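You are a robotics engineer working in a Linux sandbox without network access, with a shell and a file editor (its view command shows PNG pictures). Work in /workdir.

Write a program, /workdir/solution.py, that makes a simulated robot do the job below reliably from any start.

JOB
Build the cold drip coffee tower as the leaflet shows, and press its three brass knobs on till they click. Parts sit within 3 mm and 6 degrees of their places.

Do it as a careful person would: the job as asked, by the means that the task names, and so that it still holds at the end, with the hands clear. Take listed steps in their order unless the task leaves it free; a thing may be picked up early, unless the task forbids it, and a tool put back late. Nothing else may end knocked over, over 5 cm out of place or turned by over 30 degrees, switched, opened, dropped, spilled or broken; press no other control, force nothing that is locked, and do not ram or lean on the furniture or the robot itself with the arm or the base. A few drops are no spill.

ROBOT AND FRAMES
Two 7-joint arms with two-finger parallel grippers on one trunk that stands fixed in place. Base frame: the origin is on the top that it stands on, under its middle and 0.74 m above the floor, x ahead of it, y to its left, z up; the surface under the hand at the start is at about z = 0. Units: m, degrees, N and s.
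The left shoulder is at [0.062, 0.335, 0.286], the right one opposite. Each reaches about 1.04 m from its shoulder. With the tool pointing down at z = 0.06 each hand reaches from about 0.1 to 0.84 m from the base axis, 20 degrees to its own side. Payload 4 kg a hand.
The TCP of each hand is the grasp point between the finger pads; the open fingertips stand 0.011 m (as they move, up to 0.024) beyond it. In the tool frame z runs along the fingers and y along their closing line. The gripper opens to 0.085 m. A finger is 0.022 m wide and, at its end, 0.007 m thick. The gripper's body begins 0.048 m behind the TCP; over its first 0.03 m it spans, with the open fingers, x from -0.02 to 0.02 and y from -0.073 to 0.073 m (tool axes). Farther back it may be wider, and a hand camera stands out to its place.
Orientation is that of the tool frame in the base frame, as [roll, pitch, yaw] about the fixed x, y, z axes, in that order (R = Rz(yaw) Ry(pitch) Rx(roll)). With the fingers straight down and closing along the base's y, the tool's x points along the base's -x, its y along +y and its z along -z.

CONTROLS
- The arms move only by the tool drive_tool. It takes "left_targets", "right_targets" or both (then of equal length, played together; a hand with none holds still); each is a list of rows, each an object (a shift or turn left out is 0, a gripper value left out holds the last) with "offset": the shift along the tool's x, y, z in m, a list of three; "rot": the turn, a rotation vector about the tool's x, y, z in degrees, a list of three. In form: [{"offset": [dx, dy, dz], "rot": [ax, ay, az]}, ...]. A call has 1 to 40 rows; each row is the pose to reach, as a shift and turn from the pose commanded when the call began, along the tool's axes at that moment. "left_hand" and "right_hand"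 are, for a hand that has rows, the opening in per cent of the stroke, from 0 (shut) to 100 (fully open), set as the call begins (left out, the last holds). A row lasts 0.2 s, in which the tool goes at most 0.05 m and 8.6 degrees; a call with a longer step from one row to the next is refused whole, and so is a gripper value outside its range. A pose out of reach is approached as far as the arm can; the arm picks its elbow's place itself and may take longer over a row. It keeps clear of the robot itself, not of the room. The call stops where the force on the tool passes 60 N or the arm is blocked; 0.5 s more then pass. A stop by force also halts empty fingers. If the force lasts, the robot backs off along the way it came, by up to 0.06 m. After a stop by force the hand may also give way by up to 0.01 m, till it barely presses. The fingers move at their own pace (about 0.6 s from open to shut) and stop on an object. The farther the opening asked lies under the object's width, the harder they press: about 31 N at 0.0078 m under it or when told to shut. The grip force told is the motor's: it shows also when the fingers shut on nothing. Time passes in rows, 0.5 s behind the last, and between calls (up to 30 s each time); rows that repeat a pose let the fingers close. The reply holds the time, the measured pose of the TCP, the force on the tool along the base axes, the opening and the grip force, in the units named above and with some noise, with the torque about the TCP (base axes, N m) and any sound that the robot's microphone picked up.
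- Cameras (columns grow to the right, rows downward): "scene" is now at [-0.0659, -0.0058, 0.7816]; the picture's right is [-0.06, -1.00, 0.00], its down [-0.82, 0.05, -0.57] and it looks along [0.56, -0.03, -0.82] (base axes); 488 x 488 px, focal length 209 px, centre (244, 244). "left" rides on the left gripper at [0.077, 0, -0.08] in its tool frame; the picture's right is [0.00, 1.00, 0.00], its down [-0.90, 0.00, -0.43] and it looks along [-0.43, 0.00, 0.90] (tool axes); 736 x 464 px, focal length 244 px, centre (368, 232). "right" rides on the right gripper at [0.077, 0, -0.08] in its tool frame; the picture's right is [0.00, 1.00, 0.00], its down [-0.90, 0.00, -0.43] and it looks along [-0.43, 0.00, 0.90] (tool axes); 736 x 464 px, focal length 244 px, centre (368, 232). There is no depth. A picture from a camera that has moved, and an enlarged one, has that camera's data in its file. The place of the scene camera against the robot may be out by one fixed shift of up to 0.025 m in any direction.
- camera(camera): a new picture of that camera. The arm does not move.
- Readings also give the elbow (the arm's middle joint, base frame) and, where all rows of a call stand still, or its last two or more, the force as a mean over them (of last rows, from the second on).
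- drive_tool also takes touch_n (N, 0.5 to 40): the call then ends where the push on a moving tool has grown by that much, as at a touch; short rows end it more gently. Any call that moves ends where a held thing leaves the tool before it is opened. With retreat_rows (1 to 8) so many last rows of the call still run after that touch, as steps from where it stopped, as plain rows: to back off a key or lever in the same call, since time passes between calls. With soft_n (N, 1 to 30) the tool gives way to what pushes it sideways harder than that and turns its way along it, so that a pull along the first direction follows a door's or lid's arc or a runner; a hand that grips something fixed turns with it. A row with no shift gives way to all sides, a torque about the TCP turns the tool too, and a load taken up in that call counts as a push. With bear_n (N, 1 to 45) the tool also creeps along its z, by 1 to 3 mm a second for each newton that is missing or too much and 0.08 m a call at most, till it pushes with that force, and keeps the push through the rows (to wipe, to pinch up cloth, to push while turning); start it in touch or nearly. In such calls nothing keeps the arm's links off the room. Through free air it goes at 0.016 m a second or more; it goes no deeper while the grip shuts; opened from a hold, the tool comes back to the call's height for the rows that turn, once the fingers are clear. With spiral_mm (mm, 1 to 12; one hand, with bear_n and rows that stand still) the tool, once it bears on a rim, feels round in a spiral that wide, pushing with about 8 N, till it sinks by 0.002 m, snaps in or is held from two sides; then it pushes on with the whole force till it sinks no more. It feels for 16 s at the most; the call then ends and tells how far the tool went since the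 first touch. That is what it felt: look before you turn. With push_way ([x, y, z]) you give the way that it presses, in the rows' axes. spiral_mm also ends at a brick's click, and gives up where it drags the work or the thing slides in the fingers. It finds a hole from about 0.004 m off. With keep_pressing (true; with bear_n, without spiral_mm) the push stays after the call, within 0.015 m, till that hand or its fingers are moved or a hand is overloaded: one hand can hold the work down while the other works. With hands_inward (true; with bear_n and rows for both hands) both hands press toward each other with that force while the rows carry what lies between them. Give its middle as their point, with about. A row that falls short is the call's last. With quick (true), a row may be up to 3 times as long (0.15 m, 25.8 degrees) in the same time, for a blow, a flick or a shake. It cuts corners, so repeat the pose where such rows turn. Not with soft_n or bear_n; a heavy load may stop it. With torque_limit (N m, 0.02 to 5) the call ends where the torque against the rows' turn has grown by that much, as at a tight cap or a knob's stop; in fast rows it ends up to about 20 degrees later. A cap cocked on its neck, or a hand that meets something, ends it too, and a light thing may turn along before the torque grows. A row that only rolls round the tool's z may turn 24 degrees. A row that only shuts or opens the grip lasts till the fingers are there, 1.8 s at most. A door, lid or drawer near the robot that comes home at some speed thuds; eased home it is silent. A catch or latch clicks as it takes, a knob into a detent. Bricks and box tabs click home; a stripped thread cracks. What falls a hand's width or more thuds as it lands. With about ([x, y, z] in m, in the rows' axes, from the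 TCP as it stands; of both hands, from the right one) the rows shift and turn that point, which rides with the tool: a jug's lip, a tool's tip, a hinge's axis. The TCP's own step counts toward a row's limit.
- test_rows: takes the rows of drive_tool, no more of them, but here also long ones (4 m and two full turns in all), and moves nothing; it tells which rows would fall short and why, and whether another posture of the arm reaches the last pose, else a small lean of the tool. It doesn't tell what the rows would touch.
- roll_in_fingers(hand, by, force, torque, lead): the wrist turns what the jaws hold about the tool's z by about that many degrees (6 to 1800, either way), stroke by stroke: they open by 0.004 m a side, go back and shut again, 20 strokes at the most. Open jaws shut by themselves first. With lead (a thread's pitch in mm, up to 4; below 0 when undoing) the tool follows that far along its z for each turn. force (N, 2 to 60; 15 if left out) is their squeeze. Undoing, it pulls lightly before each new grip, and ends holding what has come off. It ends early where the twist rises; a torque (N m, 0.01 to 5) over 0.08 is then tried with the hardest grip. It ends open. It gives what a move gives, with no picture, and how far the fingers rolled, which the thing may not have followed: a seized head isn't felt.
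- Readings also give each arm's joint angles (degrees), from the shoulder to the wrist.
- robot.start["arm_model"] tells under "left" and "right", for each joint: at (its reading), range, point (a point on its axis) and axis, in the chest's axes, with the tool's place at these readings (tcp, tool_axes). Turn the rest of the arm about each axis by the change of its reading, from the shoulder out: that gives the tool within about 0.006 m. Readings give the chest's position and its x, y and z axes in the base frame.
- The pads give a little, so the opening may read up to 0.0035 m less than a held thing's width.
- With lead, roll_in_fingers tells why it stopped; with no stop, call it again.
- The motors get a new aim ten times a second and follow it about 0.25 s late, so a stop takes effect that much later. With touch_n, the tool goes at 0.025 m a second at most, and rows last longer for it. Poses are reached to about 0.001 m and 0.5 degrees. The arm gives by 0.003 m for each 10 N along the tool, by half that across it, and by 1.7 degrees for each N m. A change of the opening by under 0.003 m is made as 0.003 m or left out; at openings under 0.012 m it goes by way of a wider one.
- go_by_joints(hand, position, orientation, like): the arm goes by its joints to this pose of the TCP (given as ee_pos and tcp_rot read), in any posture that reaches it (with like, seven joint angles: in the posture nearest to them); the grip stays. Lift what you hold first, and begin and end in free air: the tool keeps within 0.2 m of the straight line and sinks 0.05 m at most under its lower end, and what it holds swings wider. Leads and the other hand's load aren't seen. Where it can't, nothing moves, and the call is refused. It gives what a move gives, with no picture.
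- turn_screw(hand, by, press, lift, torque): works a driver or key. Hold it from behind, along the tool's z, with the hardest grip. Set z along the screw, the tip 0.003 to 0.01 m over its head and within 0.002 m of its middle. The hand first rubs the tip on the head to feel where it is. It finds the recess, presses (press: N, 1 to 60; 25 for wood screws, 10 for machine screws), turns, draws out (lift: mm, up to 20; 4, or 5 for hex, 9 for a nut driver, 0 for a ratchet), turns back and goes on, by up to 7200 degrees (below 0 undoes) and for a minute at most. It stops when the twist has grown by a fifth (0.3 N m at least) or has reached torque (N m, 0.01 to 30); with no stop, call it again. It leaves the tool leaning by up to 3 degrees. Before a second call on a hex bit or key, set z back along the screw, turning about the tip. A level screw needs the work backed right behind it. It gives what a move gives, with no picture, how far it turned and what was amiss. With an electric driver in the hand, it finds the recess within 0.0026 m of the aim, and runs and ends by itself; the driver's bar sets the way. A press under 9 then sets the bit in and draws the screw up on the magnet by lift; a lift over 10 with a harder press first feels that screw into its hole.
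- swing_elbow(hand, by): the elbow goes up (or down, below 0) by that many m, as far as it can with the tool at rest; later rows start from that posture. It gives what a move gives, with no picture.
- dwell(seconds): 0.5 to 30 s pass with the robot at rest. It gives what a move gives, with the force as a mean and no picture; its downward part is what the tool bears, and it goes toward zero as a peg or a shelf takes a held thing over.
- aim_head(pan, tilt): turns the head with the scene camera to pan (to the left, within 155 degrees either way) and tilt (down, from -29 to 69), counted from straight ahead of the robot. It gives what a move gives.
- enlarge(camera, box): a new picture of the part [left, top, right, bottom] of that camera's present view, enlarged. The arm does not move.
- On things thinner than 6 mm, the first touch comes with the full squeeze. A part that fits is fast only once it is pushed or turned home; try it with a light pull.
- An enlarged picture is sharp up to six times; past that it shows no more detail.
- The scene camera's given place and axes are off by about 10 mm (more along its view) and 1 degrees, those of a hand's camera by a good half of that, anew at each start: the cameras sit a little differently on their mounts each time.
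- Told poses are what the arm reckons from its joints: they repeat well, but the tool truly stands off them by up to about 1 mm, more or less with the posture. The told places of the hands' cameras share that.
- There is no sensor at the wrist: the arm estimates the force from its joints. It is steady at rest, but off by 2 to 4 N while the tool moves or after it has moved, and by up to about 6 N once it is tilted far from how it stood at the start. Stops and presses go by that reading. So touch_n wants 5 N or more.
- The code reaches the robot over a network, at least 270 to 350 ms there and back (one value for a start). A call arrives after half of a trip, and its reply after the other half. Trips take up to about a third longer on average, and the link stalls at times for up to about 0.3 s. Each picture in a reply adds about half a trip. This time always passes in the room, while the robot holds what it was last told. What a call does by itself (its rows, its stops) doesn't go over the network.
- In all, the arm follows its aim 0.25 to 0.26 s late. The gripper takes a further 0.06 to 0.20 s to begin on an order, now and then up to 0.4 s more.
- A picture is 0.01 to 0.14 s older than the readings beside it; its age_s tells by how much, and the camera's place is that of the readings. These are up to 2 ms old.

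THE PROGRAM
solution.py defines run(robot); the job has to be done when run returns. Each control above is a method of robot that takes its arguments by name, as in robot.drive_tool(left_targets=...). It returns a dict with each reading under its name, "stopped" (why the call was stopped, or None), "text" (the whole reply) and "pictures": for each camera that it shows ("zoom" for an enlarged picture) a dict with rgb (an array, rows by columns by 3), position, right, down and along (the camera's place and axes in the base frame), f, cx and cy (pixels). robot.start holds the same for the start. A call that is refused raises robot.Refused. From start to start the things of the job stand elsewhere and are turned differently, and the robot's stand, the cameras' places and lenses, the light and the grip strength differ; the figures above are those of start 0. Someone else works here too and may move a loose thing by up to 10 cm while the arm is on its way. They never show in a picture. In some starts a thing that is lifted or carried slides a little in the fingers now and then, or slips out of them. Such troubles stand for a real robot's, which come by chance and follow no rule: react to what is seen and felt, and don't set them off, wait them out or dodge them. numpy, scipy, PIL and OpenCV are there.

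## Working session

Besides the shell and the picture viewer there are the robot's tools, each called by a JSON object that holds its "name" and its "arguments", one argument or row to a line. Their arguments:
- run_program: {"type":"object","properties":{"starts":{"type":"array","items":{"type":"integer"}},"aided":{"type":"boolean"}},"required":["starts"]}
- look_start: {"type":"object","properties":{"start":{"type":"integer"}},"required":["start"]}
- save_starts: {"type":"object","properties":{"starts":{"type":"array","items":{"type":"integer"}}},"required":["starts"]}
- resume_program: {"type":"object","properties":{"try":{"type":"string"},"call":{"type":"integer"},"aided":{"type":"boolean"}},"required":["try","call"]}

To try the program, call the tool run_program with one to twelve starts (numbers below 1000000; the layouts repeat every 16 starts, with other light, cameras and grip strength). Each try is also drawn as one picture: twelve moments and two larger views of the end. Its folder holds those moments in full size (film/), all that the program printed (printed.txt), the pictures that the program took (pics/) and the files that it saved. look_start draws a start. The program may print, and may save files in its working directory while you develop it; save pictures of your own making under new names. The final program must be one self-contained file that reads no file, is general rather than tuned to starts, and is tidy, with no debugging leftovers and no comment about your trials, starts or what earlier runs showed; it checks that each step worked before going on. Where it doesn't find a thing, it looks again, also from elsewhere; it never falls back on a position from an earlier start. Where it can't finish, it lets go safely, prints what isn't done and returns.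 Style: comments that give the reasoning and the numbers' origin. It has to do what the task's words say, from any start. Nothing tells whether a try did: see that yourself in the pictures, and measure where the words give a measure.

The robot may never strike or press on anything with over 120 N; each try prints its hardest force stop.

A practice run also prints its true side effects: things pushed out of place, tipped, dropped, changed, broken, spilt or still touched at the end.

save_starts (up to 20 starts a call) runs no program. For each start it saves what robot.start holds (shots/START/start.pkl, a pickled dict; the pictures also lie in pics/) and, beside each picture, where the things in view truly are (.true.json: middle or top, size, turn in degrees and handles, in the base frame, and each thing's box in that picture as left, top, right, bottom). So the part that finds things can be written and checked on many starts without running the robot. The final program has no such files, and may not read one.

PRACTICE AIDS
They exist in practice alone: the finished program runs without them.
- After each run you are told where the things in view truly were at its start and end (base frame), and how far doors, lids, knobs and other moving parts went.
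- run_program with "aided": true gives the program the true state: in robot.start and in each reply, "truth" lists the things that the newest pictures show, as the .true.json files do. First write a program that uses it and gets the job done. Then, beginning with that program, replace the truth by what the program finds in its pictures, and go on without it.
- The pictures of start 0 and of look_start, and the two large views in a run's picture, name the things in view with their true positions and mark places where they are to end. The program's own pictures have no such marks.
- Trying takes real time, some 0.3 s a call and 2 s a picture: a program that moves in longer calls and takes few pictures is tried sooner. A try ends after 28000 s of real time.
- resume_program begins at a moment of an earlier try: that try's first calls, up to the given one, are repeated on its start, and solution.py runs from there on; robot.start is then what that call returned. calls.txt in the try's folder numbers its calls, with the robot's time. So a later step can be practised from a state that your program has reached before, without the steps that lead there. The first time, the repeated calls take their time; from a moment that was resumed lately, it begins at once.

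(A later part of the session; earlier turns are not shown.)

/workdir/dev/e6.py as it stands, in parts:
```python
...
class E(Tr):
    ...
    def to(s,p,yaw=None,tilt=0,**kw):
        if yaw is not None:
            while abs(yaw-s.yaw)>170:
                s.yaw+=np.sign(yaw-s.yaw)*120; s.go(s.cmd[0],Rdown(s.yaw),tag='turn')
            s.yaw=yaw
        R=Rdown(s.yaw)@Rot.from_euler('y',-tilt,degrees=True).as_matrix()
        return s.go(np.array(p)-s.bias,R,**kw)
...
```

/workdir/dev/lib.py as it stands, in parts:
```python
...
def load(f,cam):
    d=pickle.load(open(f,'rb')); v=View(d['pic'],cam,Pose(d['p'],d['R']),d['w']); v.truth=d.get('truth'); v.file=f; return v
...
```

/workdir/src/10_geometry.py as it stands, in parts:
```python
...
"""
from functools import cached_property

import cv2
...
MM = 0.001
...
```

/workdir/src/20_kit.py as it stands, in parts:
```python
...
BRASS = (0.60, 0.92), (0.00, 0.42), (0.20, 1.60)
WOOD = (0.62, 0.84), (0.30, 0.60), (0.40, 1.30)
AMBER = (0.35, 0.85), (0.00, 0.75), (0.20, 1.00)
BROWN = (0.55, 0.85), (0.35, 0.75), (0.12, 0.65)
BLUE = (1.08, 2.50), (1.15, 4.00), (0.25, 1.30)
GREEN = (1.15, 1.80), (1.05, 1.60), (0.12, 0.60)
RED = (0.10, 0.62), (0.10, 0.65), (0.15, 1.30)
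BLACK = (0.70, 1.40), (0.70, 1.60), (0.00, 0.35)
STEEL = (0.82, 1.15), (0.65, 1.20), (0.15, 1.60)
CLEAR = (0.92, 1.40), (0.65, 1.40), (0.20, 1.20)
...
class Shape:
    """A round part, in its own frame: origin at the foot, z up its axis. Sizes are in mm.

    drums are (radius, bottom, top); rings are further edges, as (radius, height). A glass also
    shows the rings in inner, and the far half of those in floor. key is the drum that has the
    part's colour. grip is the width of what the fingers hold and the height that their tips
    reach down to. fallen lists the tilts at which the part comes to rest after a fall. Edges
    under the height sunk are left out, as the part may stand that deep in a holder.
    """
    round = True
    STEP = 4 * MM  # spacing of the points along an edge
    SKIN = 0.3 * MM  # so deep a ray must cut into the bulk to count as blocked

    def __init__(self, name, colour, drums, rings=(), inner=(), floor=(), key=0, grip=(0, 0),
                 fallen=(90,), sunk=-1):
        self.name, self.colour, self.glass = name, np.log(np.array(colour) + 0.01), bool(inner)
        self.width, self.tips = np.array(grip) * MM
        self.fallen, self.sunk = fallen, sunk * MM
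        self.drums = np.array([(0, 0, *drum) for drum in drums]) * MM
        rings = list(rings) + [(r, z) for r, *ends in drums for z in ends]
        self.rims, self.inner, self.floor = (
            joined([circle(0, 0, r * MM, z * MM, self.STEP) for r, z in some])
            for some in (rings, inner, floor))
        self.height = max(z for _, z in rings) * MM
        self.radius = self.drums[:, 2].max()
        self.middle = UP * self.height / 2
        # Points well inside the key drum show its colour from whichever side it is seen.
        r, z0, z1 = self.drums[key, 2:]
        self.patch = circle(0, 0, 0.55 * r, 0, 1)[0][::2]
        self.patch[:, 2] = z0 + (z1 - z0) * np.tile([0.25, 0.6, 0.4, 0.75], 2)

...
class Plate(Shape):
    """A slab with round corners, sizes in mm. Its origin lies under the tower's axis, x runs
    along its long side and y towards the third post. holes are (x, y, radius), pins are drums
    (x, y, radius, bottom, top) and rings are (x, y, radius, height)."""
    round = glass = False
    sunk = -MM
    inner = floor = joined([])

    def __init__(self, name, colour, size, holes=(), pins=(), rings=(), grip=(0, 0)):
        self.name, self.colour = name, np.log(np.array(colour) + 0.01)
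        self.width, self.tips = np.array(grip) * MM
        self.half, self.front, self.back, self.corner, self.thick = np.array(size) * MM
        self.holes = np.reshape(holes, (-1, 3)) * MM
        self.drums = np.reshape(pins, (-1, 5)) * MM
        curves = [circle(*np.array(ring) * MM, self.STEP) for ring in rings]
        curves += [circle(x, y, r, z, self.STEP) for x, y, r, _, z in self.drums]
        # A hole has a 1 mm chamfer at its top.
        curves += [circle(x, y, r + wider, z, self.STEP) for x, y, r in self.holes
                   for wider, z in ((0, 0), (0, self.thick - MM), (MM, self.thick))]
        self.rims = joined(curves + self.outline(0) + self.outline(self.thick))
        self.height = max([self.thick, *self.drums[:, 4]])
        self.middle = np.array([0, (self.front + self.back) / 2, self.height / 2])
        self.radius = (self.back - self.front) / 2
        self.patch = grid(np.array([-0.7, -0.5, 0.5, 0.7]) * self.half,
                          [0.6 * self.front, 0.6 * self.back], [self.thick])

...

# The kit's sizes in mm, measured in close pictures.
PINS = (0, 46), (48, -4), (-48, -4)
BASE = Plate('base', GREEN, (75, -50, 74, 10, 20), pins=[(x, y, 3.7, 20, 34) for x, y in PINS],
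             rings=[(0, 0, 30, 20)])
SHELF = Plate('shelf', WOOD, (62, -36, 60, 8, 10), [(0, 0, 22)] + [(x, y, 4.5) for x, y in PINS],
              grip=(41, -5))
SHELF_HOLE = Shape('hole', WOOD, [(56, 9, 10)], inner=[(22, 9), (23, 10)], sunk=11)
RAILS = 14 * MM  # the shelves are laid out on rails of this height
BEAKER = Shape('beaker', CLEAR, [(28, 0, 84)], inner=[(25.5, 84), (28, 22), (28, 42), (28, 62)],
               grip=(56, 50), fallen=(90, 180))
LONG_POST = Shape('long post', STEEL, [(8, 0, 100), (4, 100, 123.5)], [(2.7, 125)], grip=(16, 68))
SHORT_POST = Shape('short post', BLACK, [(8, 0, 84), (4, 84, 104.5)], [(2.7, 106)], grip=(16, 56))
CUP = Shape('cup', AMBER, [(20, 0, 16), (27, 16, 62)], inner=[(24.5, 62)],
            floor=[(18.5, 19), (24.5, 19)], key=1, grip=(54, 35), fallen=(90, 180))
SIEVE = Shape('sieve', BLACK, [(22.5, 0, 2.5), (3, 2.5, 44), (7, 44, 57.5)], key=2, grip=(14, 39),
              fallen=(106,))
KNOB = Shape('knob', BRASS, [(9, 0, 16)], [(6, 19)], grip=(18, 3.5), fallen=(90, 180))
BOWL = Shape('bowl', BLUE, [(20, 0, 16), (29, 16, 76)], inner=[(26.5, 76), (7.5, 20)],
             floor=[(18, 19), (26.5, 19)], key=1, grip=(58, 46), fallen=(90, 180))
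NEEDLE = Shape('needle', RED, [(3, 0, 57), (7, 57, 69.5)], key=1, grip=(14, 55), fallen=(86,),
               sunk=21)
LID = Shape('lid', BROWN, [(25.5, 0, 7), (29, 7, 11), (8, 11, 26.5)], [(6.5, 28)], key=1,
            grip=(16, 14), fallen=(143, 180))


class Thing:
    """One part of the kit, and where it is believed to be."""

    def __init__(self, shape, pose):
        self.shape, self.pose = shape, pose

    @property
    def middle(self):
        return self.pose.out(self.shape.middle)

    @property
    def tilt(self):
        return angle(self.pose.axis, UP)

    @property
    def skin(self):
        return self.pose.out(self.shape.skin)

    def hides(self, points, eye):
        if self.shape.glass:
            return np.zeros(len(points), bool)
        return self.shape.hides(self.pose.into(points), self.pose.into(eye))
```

```bash
cd /workdir; cat dev/e4.py; head -8 runs/008_start1/log.txt | cut -c1-330; python - <<'E'
import pickle
s=pickle.load(open('shots/0/start.pkl','rb'))
print(s.keys()); print({k:v for k,v in s['pictures']['right'].items() if k!='rgb'}); print(s['arm_model']['right']['range'])
for i in range(16):
    s=pickle.load(open(f'shots/{i}/start.pkl','rb')); print(i,s['left_ee_pos'],s['left_tcp_rot'],s['right_ee_pos'],s['right_tcp_rot'],s['pictures']['right']['f'])
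E
grep -h "spiral\|press" runs/011_start18/log.txt runs/010_start24/log.txt | cut -c1-420 | head -8; grep -h "^insert" runs/011_start18/log.txt | cut -c1-420 | head -3
```

```text
def run(robot):
    d = Tr(robot)
    R=Rdown(200)
    d.go([0.42,-0.05,0.30],R)
    d.go([0.42,-0.05,0.30],R)
    for x in (1,2,3,2,1,0): d.go([0.42+x/1000,-0.05,0.30],R)
    d.go([0.42,-0.05,0.25],R); d.go([0.42,-0.05,0.25],R,hold=3)
    d.go([0.42,-0.05,0.30],R,step=0.01)
    # gripper photos
    d.go([0.42,0.0,0.25],Rdown(180))
    d.move('left',[0.30,0.50,0.33],Rdown(30))
    p,RR=view([0.42,0,0.31],0.36,-60,55)
    try:
        d.joints('left',p,RR)
        for k,(yaw,g) in enumerate(((210,100),(120,100),(120,35))):
            d.go([0.42,0,0.25],Rdown(yaw),grip=g,hold=2)
            r=robot.enlarge(camera='left',box=[184,60,552,292]); pickle.dump(dict(pic=r['pictures']['zoom'],p=d.pose('right')[0],R=d.pose('right')[1]),open(f'grip{k}.pkl','wb'))
    except robot.Refused as e: log('refused',e)
    O=np.array([0.5086,-0.0993]); u = np.array([-1,1])/2**.5; v = np.array([-1,-1])/2**.5
    for i,(c,pin,off) in enumerate((((0.548,-0.286),O+0.046*v,0),((0.587,-0.325),O+0.048*u-0.004*v,0.002),((0.626,-0.364),O-0.048*u-0.004*v,0.004))):
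        R=Rdown(135)
        d.go([*d.cmd[0][:2],0.30]); d.go([*c,0.30],R,grip=42); d.go([*c,0.112],hold=1,tag='down'); d.go([*c,0.112],grip=0,hold=3,tag='shut')
        d.go([*c,0.27],tag='lift')
        pin=pin+off*u
        d.go([*pin,0.27]); d.go([*pin,0.104+0.043+0.03],hold=1)
        shot(d,f'hand{i}',box=[200,195,536,407])
        d.go([*pin,0.104+0.043+0.003],tag='near')
        d.go([*pin,0.104+0.028-0.003],step=0.002,touch_n=8,tag='insert')
        if d.pose('right')[0][2]>0.136:
            p=d.pose('right')[0]
            d.go(p,hold=4,bear_n=10,spiral_mm=5,tag='spiral'); d.cmd=d.pose('right')
        log([t for t in d.last['truth'] if t['name']=='long post'])
        d.go(d.cmd[0],grip=42,hold=2,tag='open')
        d.go([*d.cmd[0][:2],0.20],tag='up')
        r=shot(d,f'after{i}',[*O,0.13],2)
        log([t for t in r['truth'] if t['name']=='long post'])
move left [0.28 0.56 0.36] -> [0.2812, 0.5592, 0.3593] [-179.9, 0.1, 180.0] F [0.2, -3.2, -0.7] w 0.0851 q [-103.1, 44.4, -115.0, 94.6, 40.7, 103.6, 171.6] None t 5.8
move right [ 0.4312 -0.331   0.38  ] -> [0.4307, -0.3307, 0.3804] [179.9, 0.3, -180.0] F [-0.9, 0.0, -0.5] w 0.0851 q [-53.8, 34.5, -96.5, 83.3, 34.9, 98.9, 142.2] None t 7.2
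joints right [0.4499, -0.25, 0.3805] [180.0, 0.1, -44.8] [10.8, 11.5, -0.7, 80.0, 0.1, 88.6, -56.3] None 18.2
move right [ 0.4377 -0.0292  0.18  ] -> [0.4384, -0.0287, 0.179] [-180.0, 0.1, -75.3] F [1.8, -0.2, 0.1] w 0.0851 q [37.8, 30.5, -0.8, 90.2, 0.4, 59.4, -114.0] None t 21.6
shot cal0 [ 0.4582 -0.1034  0.2594] 0.041
move right [ 0.4377 -0.0292  0.18  ] -> [0.4379, -0.0299, 0.1799] [179.7, -0.1, 15.1] F [0.2, 0.5, 1.1] w 0.0851 q [24.3, 32.4, -22.3, 89.7, 13.8, 60.7, -35.2] None t 25.7
shot cal1 [ 0.5121 -0.0092  0.2607] 0.023
move right [ 0.4377 -0.0292  0.18  ] -> [0.4382, -0.0295, 0.18] [180.0, -0.1, 105.0] F [0.3, -0.2, 1.8] w 0.0851 q [11.0, 38.2, -45.6, 89.1, 29.0, 65.0, 42.1] None t 29.7
dict_keys(['stopped', 'text', 'time_s', 'left_ee_pos', 'left_tcp_rot', 'left_wrist_force', 'left_wrist_torque', 'left_width', 'left_grip_force', 'left_joint angles', 'left_elbow', 'right_ee_pos', 'right_tcp_rot', 'right_wrist_force', 'right_wrist_torque', 'right_width', 'right_grip_force', 'right_joint angles', 'right_elbow', 'chest position', 'chest axes', 'head pan, tilt', 'pictures', 'arm_model'])
{'position': array([ 0.3001, -0.3906,  0.394 ]), 'right': array([-0.0013,  1.    , -0.002 ]), 'down': array([0.9029, 0.002 , 0.43  ]), 'along': array([ 0.43  , -0.0012, -0.9029]), 'f': 244.2, 'cx': 368.0, 'cy': 232.0, 'age_s': 0.045}
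[[-175.0, 175.0], [-126.0, 126.0], [-175.0, 175.0], [2.0, 145.0], [-175.0, 175.0], [-117.0, 117.0], [-175.0, 175.0]]
0 [0.5428, 0.0301, 0.3012] [-179.8, 0.0, -180.0] [0.3772, -0.3906, 0.3135] [-180.0, 0.0, -180.0] 244.2
1 [0.4454, 0.114, 0.3115] [-179.9, 0.0, 180.0] [0.4312, -0.331, 0.2728] [-180.0, 0.2, 179.9] 244.2
2 [0.4586, 0.033, 0.36] [-180.0, 0.0, -180.0] [0.4488, -0.4396, 0.3364] [-179.9, -0.1, -179.9] 244.2
3 [0.3683, 0.0767, 0.3345] [179.9, 0.0, -179.9] [0.3678, -0.2758, 0.3441] [-180.0, 0.0, -179.9] 244.2
4 [0.5406, 0.0544, 0.3427] [180.0, 0.0, 180.0] [0.5045, -0.4596, 0.3428] [-180.0, 0.0, -180.0] 244.2
5 [0.3697, 0.0746, 0.356] [-180.0, 0.1, -179.8] [0.5283, -0.3583, 0.3036] [179.9, 0.0, 180.0] 244.2
6 [0.4518, 0.083, 0.285] [-180.0, 0.0, -180.0] [0.3572, -0.2894, 0.3525] [-180.0, 0.0, -180.0] 244.2
7 [0.4543, 0.071, 0.2639] [-180.0, 0.1, 179.7] [0.4504, -0.3047, 0.2857] [180.0, 0.0, 179.9] 244.2
8 [0.5432, 0.0198, 0.2966] [180.0, 0.0, -180.0] [0.518, -0.4954, 0.2904] [-180.0, 0.1, -179.8] 244.2
9 [0.4515, 0.0886, 0.324] [180.0, 0.1, 180.0] [0.4387, -0.4268, 0.2834] [-180.0, 0.0, -180.0] 244.2
10 [0.4587, 0.0312, 0.3601] [-179.9, 0.1, -180.0] [0.4121, -0.3552, 0.3457] [-180.0, 0.1, 180.0] 244.2
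11 [0.4599, 0.0232, 0.3606] [-179.9, 0.1, -179.9] [0.5352, -0.413, 0.2996] [-180.0, 0.0, 180.0] 244.2
12 [0.5381, 0.0673, 0.3454] [-180.0, -0.1, 179.9] [0.4289, -0.3343, 0.2779] [180.0, 0.0, 180.0] 244.2
13 [0.4599, 0.0091, 0.3599] [-180.0, 0.0, 180.0] [0.4881, -0.3868, 0.318] [-180.0, 0.0, -179.9] 244.2
14 [0.4585, 0.0336, 0.3607] [-179.9, 0.1, 179.9] [0.4185, -0.467, 0.2613] [-180.0, 0.0, -180.0] 244.2
15 [0.4596, 0.0126, 0.3599] [180.0, 0.0, -180.0] [0.4806, -0.3569, 0.3147] [-180.0, 0.0, 180.0] 244.2
press12 [ 0.4421 -0.167   0.262 ] err [ 0.3  0.1 -0.3] [ 0.21 -0.5  -0.2 ] F [-3.2, -2.6, 11.6] w 0.0176 42.2 None 2.3 []
press20 [ 0.4421 -0.167   0.262 ] err [ 1.   0.6 -1.2] [ 0.28 -0.71 -0.1 ] F [-4.4, -2.4, 20.4] w 0.0176 41.7 None 2.2 ['heard: snap']
press28 [ 0.4421 -0.167   0.262 ] err [ 1.4  1.3 -5.7] [ 0.49 -0.92 -0.1 ] F [-4.3, -1.6, 26.7] w 0.0176 41.4 None 2.2 []
press12 [ 0.4434 -0.0982  0.2617] err [-0.2  0.5 -1.3] [ 0.28 -0.42  0.2 ] F [0.2, -2.4, 12.7] w 0.018 42.0 None 2.2 ['heard: snap']
press20 [ 0.4434 -0.0982  0.2617] err [ 0.8  0.9 -1.4] [ 0.57 -0.71  0.2 ] F [-1.0, -1.9, 19.1] w 0.018 41.7 None 2.3 []
press28 [ 0.4434 -0.0982  0.2617] err [ 1.1  1.3 -5.6] [ 0.5  -0.78  0.2 ] F [-1.8, -1.6, 27.4] w 0.018 41.6 None 2.2 []
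press12 [ 0.511  -0.1659  0.2618] err [ 1.2  0.3 -1. ] [ 0.35 -0.35 -0.3 ] F [-2.1, 0.8, 11.0] w 0.0176 41.6 None 2.2 ['heard: snap']
press20 [ 0.511  -0.1659  0.2618] err [ 2.   1.1 -1.4] [ 0.49 -0.78 -0.3 ] F [-2.4, 0.0, 20.5] w 0.0176 42.0 None 2.3 []
insert [ 0.4417 -0.1676  0.2556] err [0.4 0.6 6.4] [ 0.14 -0.14 -0.2 ] F [-1.2, -1.9, 0.6] w 0.0176 42.0 stopped in row 6 (right hand): the force on the tool changed by as much as was asked; the commanded pose now lies on the row's line, as far along as the tool got 2.2 ["stopped in row 6 (right hand): the force on the tool changed by as much as was asked; the commanded pose now lies on the row's line, as far along a
insert [ 0.4427 -0.0987  0.2548] err [0.7 0.5 6.9] [ 0.21 -0.21  0.2 ] F [1.3, -0.4, -1.7] w 0.018 41.9 stopped in row 6 (right hand): the force on the tool changed by as much as was asked; the commanded pose now lies on the row's line, as far along as the tool got 2.4 ["stopped in row 6 (right hand): the force on the tool changed by as much as was asked; the commanded pose now lies on the row's line, as far along as
insert [ 0.5111 -0.1662  0.2556] err [-0.1  0.3  6.2] [ 0.14 -0.   -0.3 ] F [1.0, 0.6, -1.0] w 0.0176 41.2 stopped in row 6 (right hand): the force on the tool changed by as much as was asked; the commanded pose now lies on the row's line, as far along as the tool got 2.3 ["stopped in row 6 (right hand): the force on the tool changed by as much as was asked; the commanded pose now lies on the row's line, as far along
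```

```bash
cd /workdir; python - <<'E'
import re
p='src/10_geometry.py'; s=open(p).read()
s=s.replace("from functools import cached_property\n","from collections import namedtuple\nfrom functools import cached_property, lru_cache\n")
open(p,'w').write(s)

p='src/20_kit.py'; s=open(p).read()
s=s.replace('''    part's colour. grip is the width of what the fingers hold and the height that their tips
    reach down to. fallen lists the tilts at which the part comes to rest after a fall. Edges
    under the height sunk are left out, as the part may stand that deep in a holder.
''','''    part's colour. grips are where the fingers can hold it: (width, bottom, top, best height).
    fallen lists the tilts at which the part comes to rest after a fall. Edges under the height
    sunk are left out, as the part may stand that deep in a holder.
''')
s=s.replace('''    round = True
''','''    round = True
    grip_y = 0
''')
s=s.replace("key=0, grip=(0, 0),","key=0, grips=(),")
s=s.replace("        self.width, self.tips = np.array(grip) * MM\n","        self.grips = np.array(grips) * MM\n")
s=s.replace("rings=(), grip=(0, 0)):","rings=(), grips=()):")
s=s.replace('''    sunk = -MM
''','''    grip_y = 39.5 * MM  # a shelf is held by the bridge between its big hole and its back edge
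    sunk = -MM
''')
a=s.index("# The kit's sizes in mm"); b=s.index("class Thing:")
s=s[:a]+'''# The kit's sizes in mm, measured in close pictures.
PINS = (0, 46), (48, -4), (-48, -4)
BASE = Plate('base', GREEN, (75, -50, 74, 10, 20), pins=[(x, y, 3.7, 20, 34) for x, y in PINS],
             rings=[(0, 0, 30, 20)])
SHELF = Plate('shelf', WOOD, (62, -36, 60, 8, 10), [(0, 0, 22)] + [(x, y, 4.5) for x, y in PINS],
              grips=[(41, 0, 10, 5)])
SHELF_HOLE = Shape('hole', WOOD, [(56, 9, 10)], inner=[(22, 9), (23, 10)], sunk=11)
BEAKER = Shape('beaker', CLEAR, [(28, 0, 84)], inner=[(25.5, 84), (28, 22), (28, 42), (28, 62)],
               grips=[(56, 0, 84, 60)], fallen=(90, 180))
LONG_POST = Shape('long post', STEEL, [(8, 0, 100), (4, 100, 123.5)], [(2.7, 125)],
                  grips=[(16, 0, 100, 78)])
SHORT_POST = Shape('short post', BLACK, [(8, 0, 84), (4, 84, 104.5)], [(2.7, 106)],
                   grips=[(16, 0, 84, 66)])
CUP = Shape('cup', AMBER, [(20, 0, 16), (27, 16, 62)], inner=[(24.5, 62)],
            floor=[(18.5, 19), (24.5, 19)], key=1, grips=[(54, 16, 62, 45)], fallen=(90, 180))
SIEVE = Shape('sieve', BLACK, [(22.5, 0, 2.5), (3, 2.5, 44), (7, 44, 57.5)], key=2,
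              grips=[(14, 44, 57.5, 49)], fallen=(106,))
KNOB = Shape('knob', BRASS, [(9, 0, 16)], [(6, 19)], grips=[(18, 0, 16, 13.5)], fallen=(90, 180))
BOWL = Shape('bowl', BLUE, [(20, 0, 16), (29, 16, 76)], inner=[(26.5, 76), (7.5, 20)],
             floor=[(18, 19), (26.5, 19)], key=1, grips=[(58, 16, 76, 56)], fallen=(90, 180))
NEEDLE = Shape('needle', RED, [(3, 0, 57), (7, 57, 69.5)], key=1, grips=[(14, 57, 69.5, 67)],
               fallen=(86,), sunk=21)
LID = Shape('lid', BROWN, [(25.5, 0, 7), (29, 7, 11), (8, 11, 26.5)], [(6.5, 28)], key=1,
            grips=[(16, 11, 26.5, 24), (58, 7, 11, 9)], fallen=(143, 180))

# What the kit is laid out on. These stay on the mat, in the hand's way, when their part is gone.
PEG = Shape('peg', STEEL, [(4, 0, 15)])
BLOCK = Shape('block', WOOD, [(15, 0, 23)])
RAILS = [Plate('rail', WOOD, (6, -45, 69, 1, 14)), 44 * MM]

# The leaflet's steps. place is the part's foot, in mm from the base's foot under the recess; on
# is what it lines up with, and entry is how many mm it travels over or into what takes it.
Step = namedtuple('Step', 'shape place on entry')
STEPS = [Step(BEAKER, (0, 0, 15), BASE, 6),
         *[Step(LONG_POST, (*pin, 20), BASE, 15) for pin in PINS],
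         Step(SHELF, (0, 0, 120), BASE, 25),
         Step(CUP, (0, 0, 114), SHELF, 16),
         Step(SIEVE, (0, 0, 133), CUP, 43),
         *[Step(SHORT_POST, (*pin, 130), SHELF, 15) for pin in PINS],
         Step(SHELF, (0, 0, 214), SHELF, 22),
         *[Step(KNOB, (*pin, 224), SHELF, 12) for pin in PINS],
         Step(BOWL, (0, 0, 208), SHELF, 16),
         Step(NEEDLE, (0, 0, 212), BOWL, 16),
         Step(LID, (0, 0, 277), BOWL, 7)]


'''+s[b:]
open(p,'w').write(s)
E
cat > /tmp/v.py <<'E'
import sys; sys.path.insert(0,'/workdir/dev')
import pickle,cv2,numpy as np,glob
ims=[]
for f in ['runs/010_start18/20_pre.pkl','runs/010_start18/24_pre.pkl','runs/010_start18/25_lift.pkl','runs/010_start18/21_lift.pkl','runs/010_start18/09_lift.pkl']+sorted(glob.glob('runs/011_start18/*pre.pkl'))[-2:-1]:
    try: ims.append(pickle.load(open(f,'rb'))['pic']['rgb'])
    except Exception as e: print(e)
while len(ims)%3: ims.append(ims[0]*0)
cv2.imwrite('/tmp/a.png',cv2.resize(np.vstack([np.hstack(ims[i:i+3]) for i in range(0,len(ims),3)]),None,fx=.7,fy=.7)[:,:,::-1])
E
python /tmp/v.py
```

```text
(no output)
```

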